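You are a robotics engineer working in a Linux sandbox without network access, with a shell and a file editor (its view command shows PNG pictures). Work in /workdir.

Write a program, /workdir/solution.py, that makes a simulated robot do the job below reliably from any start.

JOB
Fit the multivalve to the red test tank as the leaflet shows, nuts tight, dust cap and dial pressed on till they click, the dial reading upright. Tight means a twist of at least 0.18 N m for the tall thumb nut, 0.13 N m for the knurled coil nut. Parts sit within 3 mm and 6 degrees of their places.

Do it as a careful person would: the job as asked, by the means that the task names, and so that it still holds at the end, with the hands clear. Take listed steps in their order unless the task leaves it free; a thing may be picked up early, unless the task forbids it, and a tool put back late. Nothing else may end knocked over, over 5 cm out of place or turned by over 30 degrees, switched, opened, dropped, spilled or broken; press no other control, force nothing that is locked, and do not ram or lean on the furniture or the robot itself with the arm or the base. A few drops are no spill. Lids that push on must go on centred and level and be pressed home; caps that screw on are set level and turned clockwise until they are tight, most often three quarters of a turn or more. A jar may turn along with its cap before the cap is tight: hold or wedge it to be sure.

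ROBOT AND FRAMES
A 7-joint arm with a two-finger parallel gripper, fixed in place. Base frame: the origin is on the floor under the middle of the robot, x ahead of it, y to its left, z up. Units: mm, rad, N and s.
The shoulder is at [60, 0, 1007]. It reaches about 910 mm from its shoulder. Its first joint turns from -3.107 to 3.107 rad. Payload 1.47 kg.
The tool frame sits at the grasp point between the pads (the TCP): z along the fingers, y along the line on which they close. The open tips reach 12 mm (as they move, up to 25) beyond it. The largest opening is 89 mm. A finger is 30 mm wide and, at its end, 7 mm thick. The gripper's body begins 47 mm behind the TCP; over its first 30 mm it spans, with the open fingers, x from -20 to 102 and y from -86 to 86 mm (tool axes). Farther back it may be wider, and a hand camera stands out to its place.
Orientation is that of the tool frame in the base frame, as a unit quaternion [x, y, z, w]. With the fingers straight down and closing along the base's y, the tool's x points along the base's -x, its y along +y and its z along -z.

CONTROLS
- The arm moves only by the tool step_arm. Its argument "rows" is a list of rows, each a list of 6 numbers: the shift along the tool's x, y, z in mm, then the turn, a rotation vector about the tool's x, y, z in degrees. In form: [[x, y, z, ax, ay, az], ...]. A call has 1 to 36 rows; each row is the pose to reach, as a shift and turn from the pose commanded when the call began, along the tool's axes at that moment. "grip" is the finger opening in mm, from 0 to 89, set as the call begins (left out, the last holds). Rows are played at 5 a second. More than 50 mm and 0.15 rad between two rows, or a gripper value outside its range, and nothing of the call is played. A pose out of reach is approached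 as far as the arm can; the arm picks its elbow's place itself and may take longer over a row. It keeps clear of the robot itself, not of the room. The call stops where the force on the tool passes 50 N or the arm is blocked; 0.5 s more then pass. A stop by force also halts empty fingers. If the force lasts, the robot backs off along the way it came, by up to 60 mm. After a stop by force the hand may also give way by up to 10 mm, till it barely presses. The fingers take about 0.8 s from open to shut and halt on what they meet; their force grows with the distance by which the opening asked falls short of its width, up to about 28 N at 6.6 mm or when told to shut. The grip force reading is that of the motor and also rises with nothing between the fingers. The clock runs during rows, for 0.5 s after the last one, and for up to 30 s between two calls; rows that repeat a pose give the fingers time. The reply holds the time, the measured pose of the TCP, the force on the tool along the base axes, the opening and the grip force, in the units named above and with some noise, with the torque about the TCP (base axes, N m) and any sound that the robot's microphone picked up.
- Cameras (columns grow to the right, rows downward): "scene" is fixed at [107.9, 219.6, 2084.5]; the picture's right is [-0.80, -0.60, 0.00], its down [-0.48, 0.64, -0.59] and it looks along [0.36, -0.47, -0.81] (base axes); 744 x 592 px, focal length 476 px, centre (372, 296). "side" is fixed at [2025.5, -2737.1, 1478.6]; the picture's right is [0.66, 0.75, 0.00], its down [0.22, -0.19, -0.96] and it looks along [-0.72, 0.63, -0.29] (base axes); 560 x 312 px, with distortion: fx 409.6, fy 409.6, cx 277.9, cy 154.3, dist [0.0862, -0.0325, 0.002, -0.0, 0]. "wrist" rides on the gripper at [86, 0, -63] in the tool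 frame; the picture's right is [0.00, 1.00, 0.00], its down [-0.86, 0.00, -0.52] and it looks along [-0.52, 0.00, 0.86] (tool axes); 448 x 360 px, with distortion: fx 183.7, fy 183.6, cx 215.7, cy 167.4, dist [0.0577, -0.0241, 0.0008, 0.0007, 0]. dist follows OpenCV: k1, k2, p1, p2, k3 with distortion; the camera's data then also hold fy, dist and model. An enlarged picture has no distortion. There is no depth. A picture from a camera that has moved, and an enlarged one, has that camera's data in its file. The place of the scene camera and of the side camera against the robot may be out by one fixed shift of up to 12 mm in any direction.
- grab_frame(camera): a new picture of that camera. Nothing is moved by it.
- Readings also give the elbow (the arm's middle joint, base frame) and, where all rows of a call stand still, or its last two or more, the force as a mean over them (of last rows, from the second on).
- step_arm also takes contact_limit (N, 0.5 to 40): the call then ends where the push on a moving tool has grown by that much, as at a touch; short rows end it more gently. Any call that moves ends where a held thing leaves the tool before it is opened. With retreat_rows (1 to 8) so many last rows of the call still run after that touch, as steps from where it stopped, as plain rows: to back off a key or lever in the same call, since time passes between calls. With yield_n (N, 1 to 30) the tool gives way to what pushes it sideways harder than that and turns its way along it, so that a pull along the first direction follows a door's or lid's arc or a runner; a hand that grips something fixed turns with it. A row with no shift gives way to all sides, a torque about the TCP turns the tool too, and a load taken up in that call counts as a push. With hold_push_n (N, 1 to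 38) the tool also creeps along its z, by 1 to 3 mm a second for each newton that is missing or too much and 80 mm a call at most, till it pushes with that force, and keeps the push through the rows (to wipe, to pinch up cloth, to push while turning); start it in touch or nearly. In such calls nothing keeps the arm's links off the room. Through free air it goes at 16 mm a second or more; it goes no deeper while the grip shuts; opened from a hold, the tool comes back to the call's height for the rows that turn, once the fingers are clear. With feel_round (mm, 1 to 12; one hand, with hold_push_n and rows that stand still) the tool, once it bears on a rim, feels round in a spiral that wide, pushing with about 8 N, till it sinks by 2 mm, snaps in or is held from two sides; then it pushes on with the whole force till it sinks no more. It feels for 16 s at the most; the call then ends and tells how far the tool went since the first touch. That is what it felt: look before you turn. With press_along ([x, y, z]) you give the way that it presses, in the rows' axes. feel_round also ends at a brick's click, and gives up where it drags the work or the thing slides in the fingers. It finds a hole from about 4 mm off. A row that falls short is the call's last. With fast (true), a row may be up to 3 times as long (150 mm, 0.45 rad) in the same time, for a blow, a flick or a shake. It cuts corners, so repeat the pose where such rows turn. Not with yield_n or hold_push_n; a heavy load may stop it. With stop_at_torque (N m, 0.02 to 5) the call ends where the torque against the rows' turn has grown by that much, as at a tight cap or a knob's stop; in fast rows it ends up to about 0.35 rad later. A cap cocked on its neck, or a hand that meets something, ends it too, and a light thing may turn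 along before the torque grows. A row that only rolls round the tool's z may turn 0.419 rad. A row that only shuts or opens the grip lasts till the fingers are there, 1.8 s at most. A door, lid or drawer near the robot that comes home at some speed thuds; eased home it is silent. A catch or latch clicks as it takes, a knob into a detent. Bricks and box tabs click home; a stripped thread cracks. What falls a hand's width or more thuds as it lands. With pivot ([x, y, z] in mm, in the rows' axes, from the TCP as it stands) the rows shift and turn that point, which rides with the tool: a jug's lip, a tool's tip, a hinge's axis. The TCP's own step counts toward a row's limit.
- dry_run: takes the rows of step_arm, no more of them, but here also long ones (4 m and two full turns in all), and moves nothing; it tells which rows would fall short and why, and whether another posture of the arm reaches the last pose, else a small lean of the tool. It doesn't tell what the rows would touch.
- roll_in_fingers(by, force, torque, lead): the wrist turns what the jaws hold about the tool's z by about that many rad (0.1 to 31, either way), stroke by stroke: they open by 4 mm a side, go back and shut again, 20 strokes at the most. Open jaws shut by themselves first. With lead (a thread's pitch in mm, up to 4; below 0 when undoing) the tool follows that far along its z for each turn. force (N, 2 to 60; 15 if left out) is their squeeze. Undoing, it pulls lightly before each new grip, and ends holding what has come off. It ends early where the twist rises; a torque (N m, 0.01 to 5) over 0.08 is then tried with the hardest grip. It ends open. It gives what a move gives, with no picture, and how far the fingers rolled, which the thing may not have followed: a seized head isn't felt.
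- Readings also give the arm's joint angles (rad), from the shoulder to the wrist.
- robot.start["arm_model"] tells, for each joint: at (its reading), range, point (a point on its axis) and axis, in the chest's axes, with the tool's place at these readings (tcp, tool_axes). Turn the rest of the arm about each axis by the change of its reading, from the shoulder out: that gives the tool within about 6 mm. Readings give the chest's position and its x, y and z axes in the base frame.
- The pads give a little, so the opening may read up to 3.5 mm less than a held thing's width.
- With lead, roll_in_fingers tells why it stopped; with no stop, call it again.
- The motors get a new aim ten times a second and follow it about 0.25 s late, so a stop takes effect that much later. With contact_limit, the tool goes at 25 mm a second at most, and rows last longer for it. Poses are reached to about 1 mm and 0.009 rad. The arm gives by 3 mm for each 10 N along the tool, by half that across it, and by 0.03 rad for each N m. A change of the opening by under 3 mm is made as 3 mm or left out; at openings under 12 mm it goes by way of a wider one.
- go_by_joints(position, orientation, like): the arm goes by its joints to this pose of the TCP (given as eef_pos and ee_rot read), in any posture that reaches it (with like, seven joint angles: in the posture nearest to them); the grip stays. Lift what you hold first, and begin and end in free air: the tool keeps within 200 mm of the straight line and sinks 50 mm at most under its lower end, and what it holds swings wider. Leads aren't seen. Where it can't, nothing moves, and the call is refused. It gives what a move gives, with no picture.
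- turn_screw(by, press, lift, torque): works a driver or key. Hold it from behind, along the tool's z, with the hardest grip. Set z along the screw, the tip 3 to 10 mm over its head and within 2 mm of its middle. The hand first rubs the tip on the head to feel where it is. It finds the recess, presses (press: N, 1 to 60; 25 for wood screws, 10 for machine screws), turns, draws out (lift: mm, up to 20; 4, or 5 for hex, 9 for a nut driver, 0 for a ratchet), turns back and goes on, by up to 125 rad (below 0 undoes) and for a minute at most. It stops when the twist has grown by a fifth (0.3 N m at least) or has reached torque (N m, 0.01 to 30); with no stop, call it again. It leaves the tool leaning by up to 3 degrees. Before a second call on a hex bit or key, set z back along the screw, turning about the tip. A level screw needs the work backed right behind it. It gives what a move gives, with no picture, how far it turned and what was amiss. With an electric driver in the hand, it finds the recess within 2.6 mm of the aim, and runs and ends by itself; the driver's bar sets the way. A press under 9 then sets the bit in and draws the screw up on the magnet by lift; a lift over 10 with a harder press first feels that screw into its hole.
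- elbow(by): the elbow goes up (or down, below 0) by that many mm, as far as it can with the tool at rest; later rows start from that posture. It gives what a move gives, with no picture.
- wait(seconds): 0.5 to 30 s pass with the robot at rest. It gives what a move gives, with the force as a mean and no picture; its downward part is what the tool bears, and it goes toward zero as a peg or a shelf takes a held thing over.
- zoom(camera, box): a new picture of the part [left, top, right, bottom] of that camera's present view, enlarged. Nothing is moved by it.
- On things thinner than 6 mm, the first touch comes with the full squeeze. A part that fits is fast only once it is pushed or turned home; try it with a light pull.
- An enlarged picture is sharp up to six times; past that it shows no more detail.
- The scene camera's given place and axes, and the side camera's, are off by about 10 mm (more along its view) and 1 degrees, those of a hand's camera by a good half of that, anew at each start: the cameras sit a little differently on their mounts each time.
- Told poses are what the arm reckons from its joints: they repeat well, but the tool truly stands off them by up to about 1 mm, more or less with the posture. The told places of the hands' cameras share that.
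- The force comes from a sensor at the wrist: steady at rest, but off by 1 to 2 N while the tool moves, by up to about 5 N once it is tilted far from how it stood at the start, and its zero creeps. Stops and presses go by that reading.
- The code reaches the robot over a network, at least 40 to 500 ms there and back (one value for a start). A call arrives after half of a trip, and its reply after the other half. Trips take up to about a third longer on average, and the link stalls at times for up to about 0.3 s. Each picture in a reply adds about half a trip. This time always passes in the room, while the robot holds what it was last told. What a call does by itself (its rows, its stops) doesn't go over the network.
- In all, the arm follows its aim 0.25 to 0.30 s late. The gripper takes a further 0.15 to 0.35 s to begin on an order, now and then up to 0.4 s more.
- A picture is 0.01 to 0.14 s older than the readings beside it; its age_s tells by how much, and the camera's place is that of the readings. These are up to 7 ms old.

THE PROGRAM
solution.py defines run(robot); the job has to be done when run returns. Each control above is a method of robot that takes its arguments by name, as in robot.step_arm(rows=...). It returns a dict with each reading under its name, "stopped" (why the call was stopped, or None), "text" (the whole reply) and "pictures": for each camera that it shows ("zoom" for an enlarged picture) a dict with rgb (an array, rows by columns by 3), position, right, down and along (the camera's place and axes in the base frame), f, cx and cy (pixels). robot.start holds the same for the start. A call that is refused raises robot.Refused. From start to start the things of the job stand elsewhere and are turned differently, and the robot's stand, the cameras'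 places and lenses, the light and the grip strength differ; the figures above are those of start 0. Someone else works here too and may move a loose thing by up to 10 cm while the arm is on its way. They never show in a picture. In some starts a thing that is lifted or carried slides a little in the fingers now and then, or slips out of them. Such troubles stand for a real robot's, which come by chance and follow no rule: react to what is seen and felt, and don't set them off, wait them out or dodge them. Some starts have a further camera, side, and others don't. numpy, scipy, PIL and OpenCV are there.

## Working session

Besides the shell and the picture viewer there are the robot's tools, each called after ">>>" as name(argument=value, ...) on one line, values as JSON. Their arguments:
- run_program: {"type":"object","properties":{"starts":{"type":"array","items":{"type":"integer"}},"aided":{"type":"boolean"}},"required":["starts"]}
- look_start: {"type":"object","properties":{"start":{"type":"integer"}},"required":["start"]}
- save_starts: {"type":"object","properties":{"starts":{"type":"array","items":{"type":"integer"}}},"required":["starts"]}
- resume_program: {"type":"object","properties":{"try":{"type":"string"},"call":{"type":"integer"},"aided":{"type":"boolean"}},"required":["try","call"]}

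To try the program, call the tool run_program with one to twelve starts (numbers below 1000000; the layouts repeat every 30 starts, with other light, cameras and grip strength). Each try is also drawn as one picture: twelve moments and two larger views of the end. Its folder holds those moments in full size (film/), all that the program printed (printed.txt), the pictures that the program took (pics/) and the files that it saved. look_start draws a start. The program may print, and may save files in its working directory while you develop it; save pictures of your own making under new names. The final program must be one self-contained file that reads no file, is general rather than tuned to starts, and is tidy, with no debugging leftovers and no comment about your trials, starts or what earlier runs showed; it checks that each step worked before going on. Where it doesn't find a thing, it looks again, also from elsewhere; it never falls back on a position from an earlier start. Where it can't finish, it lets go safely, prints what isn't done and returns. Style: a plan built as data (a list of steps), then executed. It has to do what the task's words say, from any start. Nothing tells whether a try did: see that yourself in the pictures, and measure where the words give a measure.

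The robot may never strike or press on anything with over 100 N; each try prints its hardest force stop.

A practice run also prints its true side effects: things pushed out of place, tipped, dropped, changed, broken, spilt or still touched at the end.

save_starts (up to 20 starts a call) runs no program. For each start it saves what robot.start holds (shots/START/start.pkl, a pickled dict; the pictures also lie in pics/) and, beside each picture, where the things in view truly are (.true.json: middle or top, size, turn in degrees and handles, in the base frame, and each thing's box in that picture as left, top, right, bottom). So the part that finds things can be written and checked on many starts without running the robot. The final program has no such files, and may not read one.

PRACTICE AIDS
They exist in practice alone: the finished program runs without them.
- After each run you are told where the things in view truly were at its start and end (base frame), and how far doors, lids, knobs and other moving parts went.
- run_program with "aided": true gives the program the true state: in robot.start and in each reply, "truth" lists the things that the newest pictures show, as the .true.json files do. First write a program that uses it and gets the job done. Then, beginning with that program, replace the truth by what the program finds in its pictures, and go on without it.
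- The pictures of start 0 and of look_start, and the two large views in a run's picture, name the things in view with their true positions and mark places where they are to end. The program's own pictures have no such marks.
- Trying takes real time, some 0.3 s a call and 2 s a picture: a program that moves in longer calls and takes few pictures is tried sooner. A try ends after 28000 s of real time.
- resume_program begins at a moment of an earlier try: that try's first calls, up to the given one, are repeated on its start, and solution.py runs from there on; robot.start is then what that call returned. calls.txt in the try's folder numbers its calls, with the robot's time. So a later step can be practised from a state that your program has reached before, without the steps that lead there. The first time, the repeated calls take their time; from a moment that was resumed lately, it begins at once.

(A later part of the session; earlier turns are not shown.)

```bash
cd /workdir && cat src/50_eye.py src/60_bench.py src/70_finding.py
```

```text
# ---------------------------------------------------------------- the wrist camera

class Eye:
    """Takes wrist pictures and knows where the camera truly sits on the hand."""

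    def __init__(self, robot, arm):
        self.robot, self.arm = robot, arm
        self.mount = np.zeros(6)
        self.first = Picture(robot.start["pictures"]["wrist"], self.mount, arm.pose, arm.opening)
        self.on_hand = inverse(arm.pose) @ self.first.told

    def camera(self, tool):
        return nudged(tool @ self.on_hand, self.mount)

    def wide(self):
        data = self.robot.grab_frame(camera="wrist")["pictures"]["wrist"]
        return Picture(data, self.mount, self.arm.pose, self.arm.opening)

    def close(self, point, radius):
        """An enlarged picture of a ball round the point."""
        camera = self.camera(self.arm.pose)
        size = np.array(self.first.rgb.shape[1::-1], float)
        middle = self.first.project(point, camera)
        ball = self.first.project(point + radius * np.vstack([camera[:3, :2].T, -camera[:3, :2].T]), camera)
        half = size * min((np.abs(ball - middle).max(0) / size).max(), 0.5)
        half = np.maximum(half, size / 12)
        middle = np.clip(middle, half, size - half)
        box = [int(round(value)) for value in (*(middle - half), *(middle + half))]
        data = self.robot.zoom(camera="wrist", box=box)["pictures"]["zoom"]
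        return Picture(data, self.mount, self.arm.pose, self.arm.opening)

    def viewpoint(self, point, yaw, pitch, distance):
        """The tool pose that has the point in mid-picture, leaning as far as the reach needs.

        yaw counts from the arm's bearing; pitch turns the view towards straight down.
        """
        leans = np.arange(-45, 60, 3) * DEG
        tools = turn(Z, self.arm.bearing(point)) @ turn(Y, -leans) @ pointing_down(yaw) @ turn(Y, pitch)
        cameras = tools @ self.on_hand
        tools = put_at(tools, point - axis(cameras) * distance - place(cameras))
        posture = self.arm.posture(tools)
        cost = np.abs(leans) + 0.05 * np.minimum(posture.strain, 100) + 2 * (posture.stretch > EASY_STRETCH)
        return tools[cost.argmin()]

    def calibrate(self, views, shape, pose):
        """Solves for the camera's mount and the pose of a shape from (picture, own fit) views."""
        slack = np.array([6, 6, 6, 0.015, 0.015, 0.015, 20, 20, 20, 0, 0, 0.1])
        values = np.r_[self.mount, np.zeros(6)]
        matches = [match_edges(picture, shape, fit, (), 2.0, 0.8) for picture, fit in views]
        for reach in (12, 6, 3, 1.5, 1.0, 0.8):
            if reach < 2:
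                current = nudged(pose, values[6:])
                matches = [match_edges(picture, shape, current, (), 2.0, reach) for picture, _ in views]

            def errors(trial):
                return np.concatenate([match.errors(nudged(pose, trial[6:]), nudged(match.picture.told, trial[:6]))
                                       for match in matches])

            weights = np.concatenate([match.weights for match in matches]) * max(reach, 0.8) ** 2
            values = robust_step(errors, values, np.flatnonzero(slack), slack, weights, reach)
            self.mount[:] = values[:6]
        support = np.concatenate([match.support for match in matches])
        return Fit(nudged(pose, values[6:]), float(support.mean()), len(support))


def red_discs(picture):
    """Places of red discs that would be as wide as the tank, the largest in the picture first."""
    red, green, blue = picture.smooth.transpose(2, 0, 1)
    mask = ((red > 1.35 * green + 6) & (red > 1.35 * blue + 6) & (green < 1.35 * blue + 10)).astype(np.uint8)
    mask = cv2.morphologyEx(mask, cv2.MORPH_OPEN, np.ones((3, 3), np.uint8))
    places = []
    for contour in sorted(cv2.findContours(mask, cv2.RETR_EXTERNAL, cv2.CHAIN_APPROX_NONE)[0],
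                          key=cv2.contourArea, reverse=True)[:5]:
        if cv2.contourArea(contour) < 400:
            break
        hull = cv2.convexHull(contour)[:, 0]
        if picture.rays(hull)[:, 2].max() > -0.25:
            continue
        flat = (picture.on_level(hull, picture.eye[2] - 100) - picture.eye)[:, :2]
        middle, sides, _ = cv2.minAreaRect(flat.astype(np.float32))
        if min(sides) > 0.6 * max(sides):
            scale = 2 * TANK_RADIUS / np.sqrt(sides[0] * sides[1])
            places.append(picture.eye + np.r_[middle, -100] * scale + Z * 22)
    return places


def fit_tank(picture, guess, yaws, reach):
    """The tank's pose in one picture, searched for near a guess."""
    ray = unit(guess - picture.eye)
    steps = grid(2.5, reach, reach, 2.5 * (reach // 4))
    shifts = steps * (1, 1, 0) + steps[:, 2:] * 2.5 * ray
    [(_, pose)] = search([picture], TANK[:2] + TANK[6:], [shift(guess)], shifts, 2.5)
    pose = refine([picture], TANK[:2] + TANK[6:], pose, (8, 8, 12, 0, 0, 0), reaches=(3, 2, 1)).pose
    tries = search([picture], TANK, [pose @ turn(Z * yaw) for yaw in yaws], grid(1.5, 1.5, 1.5, 0), 1.5, keep=3)
    fits = [refine([picture], TANK, pose, (5, 5, 8, 0.02, 0.02, 0.05)) for _, pose in tries]
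    return max(fits, key=lambda fit: fit.quality)


def tank_guesses(arm, eye):
    """Places where the tank may stand, from the first picture and then from a sweep."""
    yield from red_discs(eye.first)
    height = place(eye.first.tool)[2] - arm.shoulder[2]
    for bearing in (25, 65, -15, 105, -55, -95):
        view = shift(arm.shoulder) @ turn(Z, bearing * DEG) @ shift(480, 0, height) @ turn(Y, -40 * DEG)
        arm.go(arm.line(arm.aim, view @ pointing_down(0)))
        yield from red_discs(eye.wide())


def find_tank(arm, eye):
    """Finds the tank from above, then calibrates the camera on it; returns the tank's pose."""
    safe = place(eye.first.tool)[2]
    for guess in tank_guesses(arm, eye):
        if not 250 < length(guess - arm.shoulder) < 900:
            continue
        view = eye.viewpoint(guess, 0, 31 * DEG, max(safe - guess[2] + 98, 300))
        arm.go(arm.line(arm.aim, view))
        discs = [disc for disc in red_discs(eye.wide()) if length(disc - guess) < 200]
        if not discs:
            continue
        fit = fit_tank(eye.close(discs[0], 125), discs[0], np.arange(0, 360, 4) * DEG, 15)
        if fit.quality < 0.4:
            continue
        pose, views = shift(place(fit.pose)) @ turn(Z * yaw_of(fit.pose)), []
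        for yaw, pitch in ((0, 31), (100, 5), (0, 55), (-100, 5)):
            arm.go(arm.line(arm.aim, eye.viewpoint(place(pose), yaw * DEG, pitch * DEG, 230)))
            picture = eye.close(place(pose), 95)
            yaws = [yaw_of(pose) + offset * DEG for offset in (-3, 0, 3, 177, 180, 183)]
            fit = fit_tank(picture, place(pose), yaws, 10)
            pose = shift(place(fit.pose)) @ turn(Z * yaw_of(fit.pose))
            views.append((picture, fit.pose))
        fit = eye.calibrate(views, TANK, pose)
        if fit.quality > 0.4:
            return fit.pose
    raise Setback("the tank was not found")


# ---------------------------------------------------------------- the bench and the ways over it

WORK_AREA = ((-274, -224), (326, 330))


@dataclass(eq=False)
class Thing:
    """Something that the hand has to keep clear of. Loose parts also have a kind."""
    shape: tuple
    pose: np.ndarray
    kind: object = None

    @property
    def middle(self):
        return middle_of(self.shape, self.pose)


class Bench:
    """What is known to stand on the bench."""

    def __init__(self, arm, tank):
        self.arm, self.tank = arm, tank
        self.level = place(tank)[2] - TANK_HEIGHT
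        self.things = [Thing(TANK, tank), Thing(NEXT_PLACE, tank)]

    def add(self, shape, pose, kind=None):
        self.things.append(Thing(shape, pose, kind))
        return self.things[-1]

    def parts(self, kinds=SMALL_KINDS):
        return [thing for thing in self.things if thing.kind in kinds]

    def solids(self, *without):
        return [(thing.shape, thing.pose) for thing in self.things if thing not in without]

    def covers(self, points, border=0.0):
        flat = apply(inverse(self.tank), points)[..., :2]
        low, high = np.array(WORK_AREA)
        return ((flat > low + border) & (flat < high - border)).all(-1)

    def distance(self, points, solids, cap):
        """How far each point is from the solids; distances beyond the cap are not worked out."""
        result = np.full(len(points), float(cap))
        columns = np.ascontiguousarray(points.T, np.float32)
        least, most = columns.min(1), columns.max(1)
        for shape, pose in solids:
            hull = apply(pose, hull_of(shape))
            low, high = hull.min(0) - cap, hull.max(0) + cap
            if (most > low).all() and (least < high).all():
                near = np.flatnonzero(((columns > low[:, None]) & (columns < high[:, None])).all(0))
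                result[near] = np.minimum(result[near], distance_to(shape, pose, points[near]))
        return result

    def clearance(self, tools, opening, solids, load=None, width=None):
        """For each tool pose, the least room between the solids and the hand with its load.

        The bench's top counts apart, as the second value: fingertips may come close to it.
        """
        body = hand_points(round(opening), round(width or opening))
        if load is not None:
            body = np.vstack([body, np.c_[load, np.zeros(len(load))]])
        small, large = body[body[:, 3] < 20], body[body[:, 3] >= 20]
        posture = self.arm.posture(tools)
        limb = posture.wrist[:, None] - posture.forearm[:, None] * np.array([[0.0], [70.0], [140.0]])
        groups = ((apply(tools, small[:, :3]), small[:, 3], 20),
                  (np.concatenate([apply(tools, large[:, :3]), limb], 1), np.r_[large[:, 3], 55, 55, 55], 75))
        room, height = [], []
        for points, needs, cap in groups:
            distances = self.distance(points.reshape(-1, 3), solids, cap).reshape(points.shape[:2])
            room.append((distances - needs).min(1))
            height.append((points[..., 2] - needs).min(1) - self.level)
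        return np.min(room, 0), np.min(height, 0)

    def route(self, start, end, opening, solids, load=None):
        """Poses from start to end (up, across, down) that stay as low as they can, or None."""
        arm = self.arm
        pivot = np.array([0, 0, tip_reach(opening)]) if load is None else load.mean(0)
        ends = np.array([start, end])
        room, height = self.clearance(ends, opening, solids, load)
        stretch = np.clip(arm.posture(ends).stretch, EASY_STRETCH, FULL_STRETCH)

        def leg(a, b, side=None):
            poses = arm.line(a, b, 12.0 if side is not None else 20.0)
            poses = arm.leaning(poses, pivot, stretch.max() if side is None else stretch[side])
            near, low = self.clearance(poses, opening, solids, load)
            if side is None:
                free = near.min() > 11 and low.min() > 14
            else:
                free = near.min() > min(room[side] - 1, 5) and low.min() > min(height[side] - 1, 5)
            return list(poses) if free else None

        def at(pose, level, point=None):
            point = place(pose) if point is None else point
            return put_at(pose, np.r_[point[:2], level])

        first, last = place(start), place(end)
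        lifts = (0, 18, 32, 50, 70, 95, 120, 150, 190, 240)
        options = [(max(up + first[2], last[2] + down), up + first[2], share)
                   for up in lifts for down in lifts for share in (0, 0.35, 0.55, 0.75)
                   if (share == 0 and (up == 0 or down == 0)) or (load is not None and up + first[2] < last[2] + down)]
        options = {(top, top if share == 0 else low, share) for top, low, share in options}
        legs = {}
        for top, low, share in sorted(options, key=lambda o: o[0] - 0.8 * o[2] * (o[0] - o[1])):
            via = first + (last - first) * share
            steps = [(("up", low), start, at(start, low), 0), (("down", top), at(end, top), end, 1)]
            if share:
                steps[1:1] = [(("low", low, share), at(start, low), at(end, low, via), None),
                              (("rise", low, top, share), at(end, low, via), at(end, top, via), None),
                              (("high", top, share), at(end, top, via), at(end, top), None)]
            else:
                steps[1:1] = [(("over", top), at(start, top), at(end, top), None)]
            for key, *arguments in steps:
                if key not in legs:
                    legs[key] = leg(*arguments)
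                if legs[key] is None:
                    break
            else:
                return [pose for key, *_ in steps for pose in legs[key]][:-1] + [end]
        return None

    def travel(self, end, load=None):
        """Takes the hand to a pose; tells whether there was a way."""
        way = self.route(self.arm.aim, end, self.arm.opening, self.solids(), load)
        if not way or not self.arm.reaches(way):
            return False
        self.arm.go(way)
        return True


# ---------------------------------------------------------------- finding things

def find_leaflet(picture, tank):
    """The pose of the leaflet, whose white margin stands out from what lies round it."""
    foot = np.arange(-200, 201, 20.0)
    rise = np.arange(15, 160, 20.0)
    inside = np.vstack([np.c_[foot, 0 * foot, 0 * foot + 4], *(np.c_[0 * rise + x, 0 * rise, rise] for x in (-206, 206))])
    outward = np.vstack([np.tile(-Z, (len(foot), 1)), np.tile(-X, (len(rise), 1)), np.tile(X, (len(rise), 1))])
    light = np.log(picture.smooth.min(2) + 10)
    best, reach = np.array([45.0, 170.0, 0.0]), np.array([130.0, 100.0, 24.0])
    for step in (np.array([10.0, 5.0, 2.0]), np.array([3.0, 1.5, 0.6])):
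        x, y, yaw = choices(*[b + np.arange(-r, r + 0.1, s) for b, r, s in zip(best, reach, step)])
        poses = tank @ shift(x, y, -TANK_HEIGHT) @ turn(Z, yaw * DEG) @ LEAFLET_LEAN
        inner, outer = (picture.project(apply(poses, inside + outward * away)) for away in (0, 11))
        contrast = np.clip(sample(light, inner) - sample(light, outer), -0.1, 0.3) * picture.shows(inner)
        k = contrast.sum(1).argmax()
        best, reach = np.array([x[k], y[k], yaw[k]]), 2 * step
    return poses[k]


class TopView:
    """A picture laid out on the bench's top, with each cell's colour against the bare top."""

    def __init__(self, picture, bench, points, solids):
        self.picture, self.points = picture, points
        self.step = length(points[0, 1] - points[0, 0])
        pixels = picture.project(points)
        free = picture.shows(pixels, 3) & bench.covers(points, -4)
        free[free] = ~picture.hides(points[free], solids, 2.0)
        self.free = ndimage.binary_erosion(free, iterations=2, border_value=1)
        logs = np.log(sample(picture.smooth if self.step < 2 else picture.rgb.astype(np.float32), pixels) + 8)
        usual = np.median(logs[self.free], 0) if self.free.any() else np.zeros(3)
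        logs = np.where(self.free[..., None], logs - usual, 0)
        bare = cv2.medianBlur(np.clip(logs * 80 + 128, 0, 255).astype(np.uint8), int(36 / self.step) * 2 + 1)
        tint = logs - (bare - 128.0) / 80
        self.brass = logs[..., :2].min(2) - logs[..., 2] > 0.45
        red, green, blue = tint.transpose(2, 0, 1)
        self.light = tint.mean(2)
        self.colours = {"yellow": (np.minimum(red, green) - blue > 0.45) & (red > green),
                        "blue": blue - red > 0.4, "green": green - np.maximum(red, blue) > 0.2}
        self.busy = np.sqrt(self.blurred((self.light - self.blurred(self.light, 3)) ** 2, 3))
        chroma = length(tint - self.light[..., None])
        self.odd = np.minimum(np.max([np.abs(self.light) / 0.5, chroma / 0.3, self.busy / 0.12], 0), 1) * self.free

    @classmethod
    def round(cls, picture, bench, point, solids):
        """The view of the patch on which a part at that point shows."""
        x, y = np.meshgrid(np.arange(-55.0, 56), np.arange(-55.0, 56))
        middle = picture.on_level(picture.project(point), bench.level)[0]
        return cls(picture, bench, middle + np.stack([x, y, 0 * x], -1), solids)

    def blurred(self, values, radius):
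        return cv2.GaussianBlur(values.astype(np.float32), (0, 0), radius / self.step)

    def covered(self, shape, pose, grow=0.0):
        flat = self.points.reshape(-1, 3)
        return hidden_by(shape, pose, self.picture.eye, flat, grow).reshape(self.free.shape)

    def patch(self, mask):
        """The middle and the area of the mask's largest patch."""
        labels, _ = ndimage.label(ndimage.binary_closing(mask, iterations=int(8 / self.step)))
        sizes = np.bincount(labels[labels > 0], minlength=1)
        return self.points[labels == sizes.argmax()].mean(0), sizes.max() * self.step ** 2

    def spots(self):
        """Places where something small stands out from the bench, the clearest first."""
        strength = self.blurred(self.odd, 5) / (self.blurred(self.free, 5) * 0.7 + 0.3)
        found = []
        while strength.max() > 0.58 and len(found) < 14:
            point = self.points.reshape(-1, 3)[strength.argmax()]
            for _ in range(4):
                weights = self.odd ** 3 * (length(self.points - point) < 26) + 1e-9
                point = (self.points * weights[..., None]).sum((0, 1)) / weights.sum()
            strength[length(self.points - self.points.reshape(-1, 3)[strength.argmax()]) < 15] = 0
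            strength[length(self.points - point) < 27] = 0
            if all(length(point - other) > 12 for other in found):
                found.append(point)
        return found

    def likeness(self, kind, pose):
        """How well the cells that a part would cover agree with its looks; about 1 at best."""
        inside = self.covered(kind.shape, pose, -0.5) & self.free
        beside = self.covered(kind.shape, pose, 7.0) & ~self.covered(kind.shape, pose, 2.5) & self.free
        if inside.sum() < 60:
            return -1.0
        share = {name: mask[inside].mean() for name, mask in self.colours.items()}
        light, apart = self.light[inside], self.odd[inside].mean() - self.odd[beside].sum() / (beside.sum() + 1)
        if kind.colour != "grey":
            return apart + min(share[kind.colour], 0.6) - 0.3 - 2 * (share[kind.colour] < 0.25)
        if share["yellow"] + share["blue"] + share["green"] > 0.3:
            return -1.0
        if kind is GAUGE and axis(pose)[2] > 0.7:
            return apart + min(face_match(self.picture, pose), 0.7) * 2 - 1
        shine = np.percentile(light, 90) - np.median(light) + np.percentile(light, 95)
        return apart + np.clip(shine if kind is NUT else -shine, -0.3, 0.2)


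def face_match(picture, poses):
    """For each pose of the dial, how well the picture agrees with the scale and letters on its face."""
    x, y = grid(0.8, 16, 16).T
    x, y = (values[np.hypot(x, y) < 15.5] for values in (x, y))
    scale = (np.abs(np.hypot(x, y + 3) - 11.2) < 2.85) & (np.abs(np.arctan2(x, y + 3)) < 80 * DEG)
    ink = scale + 0.5 * ((np.abs(x) < 8.5) & (np.abs(y + 9.3) < 3)) + 1.0 * (np.hypot(x, y + 3) < 2)
    points = apply(poses, np.c_[x, y, 0 * x + GAUGE.height])
    shown = ~picture.hides(points.reshape(-1, 3)).reshape(points.shape[:-1])
    dark = -sample(picture.smooth, picture.project(points)).min(-1)
    dark, ink = (values - (values * shown).sum(-1, keepdims=True) / (shown.sum(-1, keepdims=True) + 1e-9)
                 for values in (dark, ink))
    return dot(unit(dark * shown), unit(ink * shown))


def upended(kind, pose):
    """The pose that fills the same room with the part's ends swapped."""
    return pose @ shift(0, 0, kind.height) @ turn(Y, np.pi)


def resting_poses(kind):
    """Lists of poses in which a part can rest with its middle over the origin, one for each attitude."""
    lying = shift(0, 0, kind.radius) @ turn(Z, circle(24)) @ turn(Y, np.pi / 2) @ shift(0, 0, -kind.height / 2)
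    if kind is SEAL:
        return [[np.eye(4)], [shift(0, 0, HOLDER.height)]]
    if kind is HOLDER:
        return [turn(Z, circle(40)[:20])]
    if kind in (MAGNET, KNOB):
        return [[np.eye(4)], lying]
    return [[np.eye(4)], [upended(kind, np.eye(4))], lying]


def resting_slack(kind, pose):
    """The slack of a part on the bench: free along the top, tight in height and tilt."""
    up = np.abs(pose[2, :3])
    return np.r_[4 - 3.6 * up / up.max(), np.where(up[:2] > 0.5, 0.15, 0.02), 0.08 * (kind in (BODY, HOLDER))]


def plug_fit(pictures, poses, solids):
    """The coil's pose, among turns of the given ones about their axes, with the plug best borne out."""
    def fit(pose):
        others = [*solids, (COIL[:1], pose)]
        support = np.concatenate([match_edges(picture, COIL[1:], pose, others, 1.0, 0.8).support
                                  for picture in pictures])
        return Fit(pose, support.sum() / (len(support) + 1e-9), len(support))

    best = max((fit(pose @ turn(Z, spin)) for pose in poses for spin in circle(72)), key=lambda f: f.evidence)
    return max((fit(best.pose @ turn(Z, spin * DEG)) for spin in range(-4, 5)), key=lambda f: f.evidence)


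def dial_turned(picture, pose, reach):
    """The dial's pose, turned about its axis by up to reach degrees to where its face agrees best."""
    for spins in (np.arange(-reach, reach + 1, 6), np.arange(-6, 6.1, 0.5)):
        poses = pose @ turn(Z, spins * DEG)
        pose = poses[face_match(picture, poses).argmax()]
    return pose


def with_its_turn(picture, kind, pose, solids):
    """The pose of a keyed part with its turn about its own axis made out."""
    if kind is MAGNET:
        return plug_fit([picture], [pose, upended(kind, pose)], solids).pose
    if kind is GAUGE and axis(pose) @ unit(picture.eye - place(pose)) > 0.3:
        return dial_turned(picture, pose, 180)
    return pose


def fit_upright(picture, shape, point, solids):
    """Fits a large upright thing of any yaw near the point."""
    tries = search([picture], shape, shift(point) @ turn(Z, circle(40)), grid(3, 27, 27, 0), 3, solids, keep=4)
    return max((refine([picture], shape, pose, (6, 6, 1, 0.01, 0.01, 0.1), solids, (4, 3, 2, 1.2, 0.8))
                for _, pose in tries), key=lambda fit: fit.evidence)


@dataclass
class Sighting:
    kind: Kind
    pose: np.ndarray
    score: float


def identify(picture, bench, point, solids, kinds):
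    """What lies on the bench near the point and how, the likeliest reading first."""
    view = TopView.round(picture, bench, point, solids)
    near = length(view.points - view.points[55, 55]) < 45
    spots = [spot for spot in view.spots() if length(spot - view.points[55, 55]) < 32]
    sightings = []
    for kind in kinds:
        if kind.colour == "grey":
            spot = min(spots, key=lambda spot: length(spot - view.points[55, 55]), default=None)
        else:
            cells = view.points[view.colours[kind.colour] & near]
            spot = cells.mean(0) if len(cells) > (300 if kind is SEAL else 120) else None
        if spot is None:
            continue
        shape = kind.shape[:1] if kind is MAGNET else kind.shape
        for poses in resting_poses(kind):
            middle = picture.on_level(picture.project(spot), bench.level + middle_of(shape, poses[0])[2])[0]
            poses = shift(middle[0], middle[1], bench.level) @ np.array(poses)
            step = 2.5 if kind is HOLDER else 1.5
            tries = search([picture], shape, poses, grid(step, 6 * step, 6 * step, 0), step, solids, keep=3)
            fit = max((refine([picture], shape, pose, resting_slack(kind, pose), solids, (1.2 * step, 1.2, 0.8, 0.6))
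                       for _, pose in tries), key=lambda fit: fit.evidence)
            if kind.colour == "grey" and fit.quality > 0.25:
                fit = locate(picture, shape, fit.pose, grid(0.75, 4.5, 4.5, 0), resting_slack(kind, fit.pose), solids)
            pose = with_its_turn(picture, kind, fit.pose, solids)
            score = view.likeness(kind, pose) + fit.quality + 0.4 * np.tanh(fit.evidence / 50)
            sightings.append(Sighting(kind, pose, score))
    return sorted(sightings, key=lambda sighting: -sighting.score)
```

```bash
cd /workdir && cat src/75_scout.py src/80_planner.py
```

```text
class Scout:
    """Takes the camera to places with a clear view, and keeps the bench's list of things true."""

    def __init__(self, arm, eye, bench, wanted):
        self.arm, self.eye, self.bench = arm, eye, bench
        self.wanted = list(wanted)
        x, y = np.meshgrid(*(np.arange(low, high, 2.0) for low, high in zip(*WORK_AREA)))
        self.cells = apply(bench.tank, np.stack([x, y, 0 * x - TANK_HEIGHT], -1))
        self.seen = np.zeros(x.shape, bool)
        self.focus = place(bench.tank)

    def lookouts(self, point, radius, distance, slant, side=None, without=()):
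        """Tool poses with a clear view of a ball round the point, the most convenient first.

        slant is the wished angle of the view from straight down, side its wished heading.
        """
        arm, eye = self.arm, self.eye
        slants, sides, scales, leans, yaws = choices(
            np.unique(np.maximum(slant + np.array([-15, 0, 15, 30]) * DEG, 0)), circle(8), (1, 1.35),
            np.array([0, 16, 32, 48]) * DEG, np.arange(-135, 136, 30) * DEG)
        keep = (slants > 0) | (sides == 0)
        slants, sides, scales, leans, yaws = (values[keep] for values in (slants, sides, scales, leans, yaws))
        eyes = point + axis(turn(Z, sides) @ turn(Y, slants)) * distance * scales[:, None]
        tools = turn(Z, arm.bearing(point)) @ turn(Y, -leans) @ pointing_down(yaws)
        tools = put_at(tools, eyes - apply(tools, place(eye.on_hand)))
        seen = unit(dot(inverse(tools @ eye.on_hand)[:, :3, :3], (point - eyes)[:, None]))
        spread = np.arctan(radius / distance / scales)
        framed = ((np.arctan2(seen[:, 1], seen[:, 2]) - spread > -42 * DEG) & (seen[:, 1] < 0.1)
                  & (np.abs(np.arctan2(seen[:, 0], seen[:, 2])) + spread < 48 * DEG))
        cost = (arm.posture(tools).strain + np.abs(slants - slant) / (12 * DEG) + 3 * (scales - 1) + leans
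                + 0.3 * length(gap(arm.aim, tools)[:, 3:]) + np.abs(seen[:, 0]) + np.where(framed, 0, np.inf))
        if side is not None:
            cost += 1.5 * np.abs(wrap(sides - side))
        order = np.argsort(cost)[:300]
        order = order[np.isfinite(cost[order])]
        room, height = self.bench.clearance(tools[order], arm.opening, self.bench.solids())
        order = order[(room > 12) & (height > 20)][:80]
        targets = point + 0.6 * min(radius, 30) * np.array([0 * X, X, -X, Y, -Y])
        for k in order:
            blockers = self.bench.solids(*without) + [(hand_in_view(round(arm.opening)), tools[k])]
            cost[k] += 8 * np.any([hidden_by(*solid, eyes[k], targets, 0) for solid in blockers], 0).mean()
        return tools[order[np.argsort(cost[order])]]

    def visit(self, point, radius, distance, slant=0.0, side=None, without=()):
        """Goes to a place with a view of the point; tells whether there was a way."""
        return any(self.bench.travel(tool) for tool in self.lookouts(point, radius, distance, slant, side, without)[:12])

    def overview(self):
        """Looks over the whole work place from high above."""
        arm, bench = self.arm, self.bench
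        arm.grip(0)
        arm.go(arm.line(arm.aim, self.eye.viewpoint(apply(bench.tank, (0, -20, -TANK_HEIGHT)), 0, 26 * DEG, 420)))
        picture = self.eye.wide()
        bench.add(LEAFLET, find_leaflet(picture, bench.tank))
        self.take_stock(picture)

    def missing(self):
        return {kind for kind in self.wanted if self.wanted.count(kind) > len(self.bench.parts([kind]))}

    def forget(self, point):
        """Something is gone from the point, so its surroundings have to be seen anew."""
        self.focus = point
        self.seen &= length(self.cells - point) > 200

    def top_view(self, picture):
        return TopView(picture, self.bench, self.cells, self.bench.solids(*self.bench.parts()))

    def take_stock(self, picture):
        """Strikes off the parts that a wide picture shows to be gone, and examines what is new in it."""
        bench = self.bench
        view = self.top_view(picture)
        if BODY in self.missing() and self.note_valve(view):
            view = self.top_view(picture)
        rays = self.cells - picture.eye
        sharp = view.free & (length(rays) < 620) & (unit(rays)[..., 2] < -0.6)
        for part in bench.parts():
            cells = view.covered(part.shape, part.pose, -1)
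            if (cells & sharp).sum() > 0.6 * cells.sum() and view.odd[cells & sharp].mean() < 0.3:
                bench.things.remove(part)
                self.forget(part.middle)
        self.seen |= sharp
        for spot in view.spots():
            point = picture.on_level(picture.project(spot), bench.level + 10)[0]
            known = any(distance_to(thing.shape, thing.pose, point) < 8 for thing in bench.things if thing.kind)
            if not known and (self.missing() or length(point - self.focus) < 100) and not self.examine(point):
                self.seen &= length(self.cells - spot) > 18

    def note_valve(self, view):
        """Lists the valve and its stand, if the view shows them."""
        bench, picture = self.bench, view.picture
        spot, area = view.patch(view.brass)
        if area < 2500:
            return False
        point = picture.on_level(picture.project(spot), bench.level + TANK_HEIGHT)[0]
        fit = fit_upright(self.eye.close(point, 105), VALVE, point, bench.solids())
        if fit.quality > 0.42:
            bench.add(VALVE, fit.pose, BODY)
            bench.add(VALVE_STAND, raised(fit.pose, -TANK_HEIGHT))
        return fit.quality > 0.42

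    def examine(self, point):
        """Lists anew what lies at the point, from an enlarged picture; returns it, if it is made out."""
        bench = self.bench
        picture = self.eye.close(point, 42)
        bench.things = [thing for thing in bench.things
                        if thing.kind not in SMALL_KINDS or length(thing.middle - point) > 20]
        kinds = [kind for kind in SMALL_KINDS if kind in self.wanted]
        for _ in range(2):
            stand = [] if bench.parts([HOLDER]) else [HOLDER]
            sightings = identify(picture, bench, point, bench.solids(), kinds + stand)
            if not sightings or sightings[0].score < 1.3:
                break
            thing = bench.add(sightings[0].kind.shape, sightings[0].pose, sightings[0].kind)
            if thing.kind is not SEAL:
                return thing if kinds else bench.things[-2]
            kinds, point = [], thing.middle
        return None if kinds else bench.things[-1]

    def search(self):
        """Looks at the unseen patches of the bench until no part is missing."""
        bench = self.bench
        flat = self.cells.reshape(-1, 3)
        while self.missing():
            taken = bench.distance(flat + 8 * Z, bench.solids(), 10).reshape(self.seen.shape) < 6
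            unseen = (~self.seen & ~taken).astype(np.float32)
            worth = ((cv2.GaussianBlur(unseen, (0, 0), 3) > 0.6) * np.sqrt(cv2.GaussianBlur(unseen, (0, 0), 15))
                     * np.exp(-length(self.cells - self.focus) / 100))
            if worth.max() == 0:
                return
            point = flat[worth.argmax()]
            if self.visit(point, 70, 250):
                self.take_stock(self.eye.wide())
            self.seen |= length(self.cells - point) < 45

    def inspect(self, part):
        """Looks at a part and its neighbours from close by; returns it as it lies now, if it is there."""
        bench, kind, self.focus = self.bench, part.kind, part.middle
        if not self.visit(part.middle, *((90, 230) if kind is BODY else (36, 170)), without=[part]):
            raise Setback(f"there is no way to look at the {kind.name}")
        picture = self.eye.wide()
        self.take_stock(picture)
        for other in bench.parts():
            rim = apply(other.pose, hull_of(other.shape))
            shown = picture.shows(picture.project(rim)) & ~picture.hides(rim, bench.solids(other))
            if other is part or (length(other.middle - part.middle) < 85 and shown.mean() > 0.85):
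                self.examine(other.middle)
        part = next((other for other in bench.parts([kind]) if length(other.middle - self.focus) < 30), None)
        if part and (kind is MAGNET or (kind in (CAP, GAUGE) and abs(axis(part.pose)[2]) < 0.5)):
            side = heading(part.pose[:3, 1] if abs(axis(part.pose)[2]) > 0.5 else axis(part.pose))
            if self.visit(part.middle, 36, 150, 40 * DEG, side, without=[part]):
                part = self.examine(part.middle)
        return part if part and part.kind is kind else None

    def find(self, kind):
        """A loose part of the kind, freshly measured."""
        for _ in range(5):
            self.arm.grip(0)
            self.search()
            parts = self.bench.parts([kind])
            if not parts:
                self.seen[:] = False
            elif part := self.inspect(parts[0]):
                return part
            else:
                self.forget(parts[0].middle)
        raise Setback(f"the {kind.name} was not found")


# ---------------------------------------------------------------- choosing grasps

SPINS = turn(Z, circle(24))
RING_WALL = (21.3, 12.0)
REGRASP_COST = 5.0


@dataclass
class Grasps:
    """Ways to take a part, by sort (rows) and by spin about its axis (columns).

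    tools holds the tool's poses in the part's frame; final marks those that can mount it.
    """
    tools: np.ndarray
    widths: np.ndarray
    costs: np.ndarray
    final: np.ndarray


def grasp_family(frames, widths, costs, final, tilt, along, depth):
    """Grasps that close along the frames' y, with the frames' origin at along and depth on the pads."""
    widths = np.broadcast_to(widths, (len(tilt), len(SPINS)))
    tips = np.array([tip_reach(width) for width in widths[0]])
    tools = frames @ turn(Y, tilt)[:, None] @ shift(-along[:, None], 0, depth[:, None] - tips)
    return tools, widths, np.broadcast_to(costs, widths.shape), np.broadcast_to(final[:, None], widths.shape)


@lru_cache(maxsize=None)
def grasps_of(kind):
    level = SPINS @ turn(X, np.pi)
    if kind is SEAL:
        zero = np.zeros(1)
        frames = raised(level, 1.7) @ shift(0, RING_WALL[0], 0)
        return Grasps(*grasp_family(frames, RING_WALL[1], 0.0, zero == 0, zero, zero, zero))

    tilt, along, depth = choices(wrap(circle(48)), (-13, -10, -5, 0, 5, 10, 13), (4.5, 6, 8, 10, 13, 17, 22.5))
    band = np.linspace(-0.5, 0.5, 21) * np.ptp(kind.band)
    across, back = along[:, None] + np.outer(np.sin(tilt), band), depth[:, None] + np.outer(np.cos(tilt), band)
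    covered = ((np.abs(across) < 13.5) & (back > 2.3) & (back < 36)).mean(1) * np.ptp(kind.band)
    share = np.minimum(covered / min(np.ptp(kind.band), 11.0), 1)
    tilt, along, depth, share = (values[share > 0.45] for values in (tilt, along, depth, share))
    costs = (3 * (1 - share) + 30 * np.maximum(0.7 - share, 0) + (along / 16) ** 2)[:, None]
    frames, widths = raised(level, np.mean(kind.band)), 2 * kind.radius
    if kind is MAGNET:
        sides = apply(inverse(frames), hull_of(COIL))[..., 1]
        frames, widths = frames @ shift(0, (sides.max(1) + sides.min(1)) / 2, 0), np.ptp(sides, axis=1)
        costs = costs + np.select([np.abs(SPINS[:, 0, 0]) > 0.99, np.abs(SPINS[:, 0, 0]) < 0.3], [0, 1], 7)
    final = (np.abs(tilt) + np.abs(along) < 0.01) if kind in (NUT, KNOB) else np.abs(tilt) < 60 * DEG
    families = [grasp_family(frames, widths, costs, final, tilt, along, depth)]
    if kind is not BODY:
        along, depth = choices((-8.0, -4.0, 0.0, 4.0, 8.0), (3.5, 7.0))
        frames = raised(SPINS, kind.height / 2) @ turn(X, np.pi / 2)
        families.append(grasp_family(frames, kind.height, 1 + (along[:, None] / 10) ** 2, depth < 0, 0 * along, along, depth))
    return Grasps(*(np.concatenate(values) for values in zip(*families)))


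@dataclass
class Station:
    """A pose for a part, with the height of the straight stroke into it and out of it.

    At a threaded seat the fingers will sweep all round, and the hand may lean a little to reach it.
    """
    pose: np.ndarray
    stroke: float = 28.0
    final: bool = False
    threaded: bool = False


@dataclass
class Move:
    """A grasp (the tool's pose in the part's frame) and the station to which it takes the part."""
    grasp: np.ndarray
    width: float
    station: Station


class Planner:
    """Finds grasps that suit both the place where a part lies and the place where it is to go."""

    def __init__(self, arm, bench):
        self.arm, self.bench = arm, bench

    def within_reach(self, tools, station):
        """The tool poses, leant about the station's axis at the stroke's end where a thread needs that."""
        if not station.threaded:
            return tools
        high = raised(tools.reshape(-1, 4, 4), station.stroke)
        pivots = apply(inverse(tools.reshape(-1, 4, 4)), place(station.pose)[None])[:, 0]
        return raised(self.arm.leaning(high, pivots, FULL_STRETCH - 2), -station.stroke).reshape(tools.shape)

    def rate(self, tools, widths, station, solids, wanted=True):
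        """Costs of tool poses (sorts by spins) at a station; infinite where a pose is not possible."""
        lean = between(axis(tools), -Z)
        usable = wanted & (lean < 58 * DEG)
        tools, lean = self.within_reach(tools[usable], station), lean[usable]
        widths = np.broadcast_to(widths, usable.shape)[usable].round()
        strain = (0.5 * (self.arm.posture(tools).strain + self.arm.posture(raised(tools, station.stroke)).strain)
                  + (lean / (40 * DEG)) ** 2 + (tools[:, 2, 1] / 0.25) ** 2)
        if station.threaded:
            extra = between(axis(tools), -Z) / DEG
            strain += np.where(extra < 5.1, (extra / 2) ** 2, np.inf)
        crowding = np.zeros(len(tools))
        for width in np.unique(widths):
            chosen = np.flatnonzero(np.isfinite(strain) & (widths == width))
            opening = min(width + (12 if station.threaded else 6), 89)
            for batch in np.array_split(chosen, len(chosen) // 500 + 1) if len(chosen) else ():
                room, height = self.bench.clearance(tools[batch], opening, solids, width=width)
                crowding[batch] = np.where((room > -0.5) & (height > 1.4), 14 * np.exp(-np.maximum(room, -1) / 1.8)
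                                           + 3 * np.exp(-np.abs(height) / 1.2), np.inf)
        costs = np.stack([np.full(usable.shape, np.inf), np.zeros(usable.shape)])
        costs[:, usable] = strain, crowding
        return costs[0] + (costs[1].max(-1, keepdims=True) if station.threaded else costs[1])

    def costs_at(self, part, station, wanted=True):
        grasps = grasps_of(part.kind)
        wanted = wanted & (grasps.final | (not station.final))
        return self.rate(station.pose @ grasps.tools, grasps.widths, station, self.bench.solids(part), wanted)

    def costs_to_take(self, part):
        """The costs of the grasps where the part lies; the valve may also be in the hand's way itself."""
        grasps = grasps_of(part.kind)
        costs = self.costs_at(part, Station(part.pose, 70.0 if part.kind is BODY else 28.0)) + grasps.costs
        if part.kind is BODY:
            chosen = np.argwhere(np.isfinite(costs))
            for batch in np.array_split(chosen, len(chosen) // 500 + 1) if len(chosen) else ():
                room, _ = self.bench.clearance(part.pose @ grasps.tools[tuple(batch.T)], 89, [(part.shape, part.pose)])
                costs[tuple(batch.T)] += np.where(room > 2.5, 0, np.inf)
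        return costs

    def free_spots(self, point, *without):
        """A few free places on the bench within easy reach, those near the point first."""
        bench = self.bench
        x, y = choices(*(np.arange(low + 55, high - 55, 12.0) for low, high in zip(*WORK_AREA)))
        spots = apply(bench.tank, np.c_[x, y, 0 * x - TANK_HEIGHT])[y < 130]
        room = bench.distance(spots + 10 * Z, bench.solids(*without), 90)
        cost = (length(spots - point) / 150 + length(spots - place(bench.tank)) / 300 + ((90 - room) / 28) ** 2
                + ((length((spots - self.arm.shoulder)[:, :2]) - 500) / 130) ** 2 + np.where(room > 38, 0, np.inf))
        for _ in range(3):
            if np.isfinite(cost.min()):
                yield spots[cost.argmin()]
                cost[length(spots - spots[cost.argmin()]) < 60] = np.inf

    def moves(self, part, goal, direct=True):
        """Moves that take the part to the goal or to a better place for taking it anew, the best first."""
        kind, grasps = part.kind, grasps_of(part.kind)
        here, there = self.costs_to_take(part), self.costs_at(part, goal)
        options = [(here + (there if kind.keyed else there.min(1, keepdims=True)) + (0 if direct else np.inf), goal)]
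        sorts = np.isfinite(here).any(1, keepdims=True)

        def add(station, onward):
            costs = self.costs_at(part, station, sorts).min(1, keepdims=True)
            options.append((here + costs + REGRASP_COST + onward, station))

        def best():
            return min(costs.min() for costs, _ in options)

        from_upright = (there + grasps.costs).min() + 1
        least = here.min() + from_upright + REGRASP_COST
        for spot in self.free_spots(part.middle, part) if kind is not BODY else ():
            if best() < least + REGRASP_COST + 8 * (len(options) > 1) - 4:
                break
            upright = Station(shift(spot))
            add(upright, from_upright)
            if kind is SEAL or best() < least + REGRASP_COST + 7:
                continue
            slanted = np.abs(np.abs(axis(grasps.tools)[..., 2]) - 0.7) < 0.15
            standing = self.costs_at(part, upright, slanted).min(1, keepdims=True) + grasps.costs
            lying = [Station(shift(spot) @ pose) for pose in resting_poses(kind)[-1][::2]]
            onward = [(self.costs_at(part, station, np.isfinite(standing)) + standing).min() for station in lying]
            for k in np.argsort(onward)[:3]:
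                add(lying[k], onward[k] + REGRASP_COST + from_upright)
        while np.isfinite(best()):
            costs, station = min(options, key=lambda option: option[0].min())
            index = np.unravel_index(costs.argmin(), costs.shape)
            yield Move(grasps.tools[index], grasps.widths[index], station)
            costs[dot(grasps.tools[..., :3, :3], grasps.tools[index][:3, :3]).sum(-1) > 1 + 2 * np.cos(17 * DEG)] = np.inf
```

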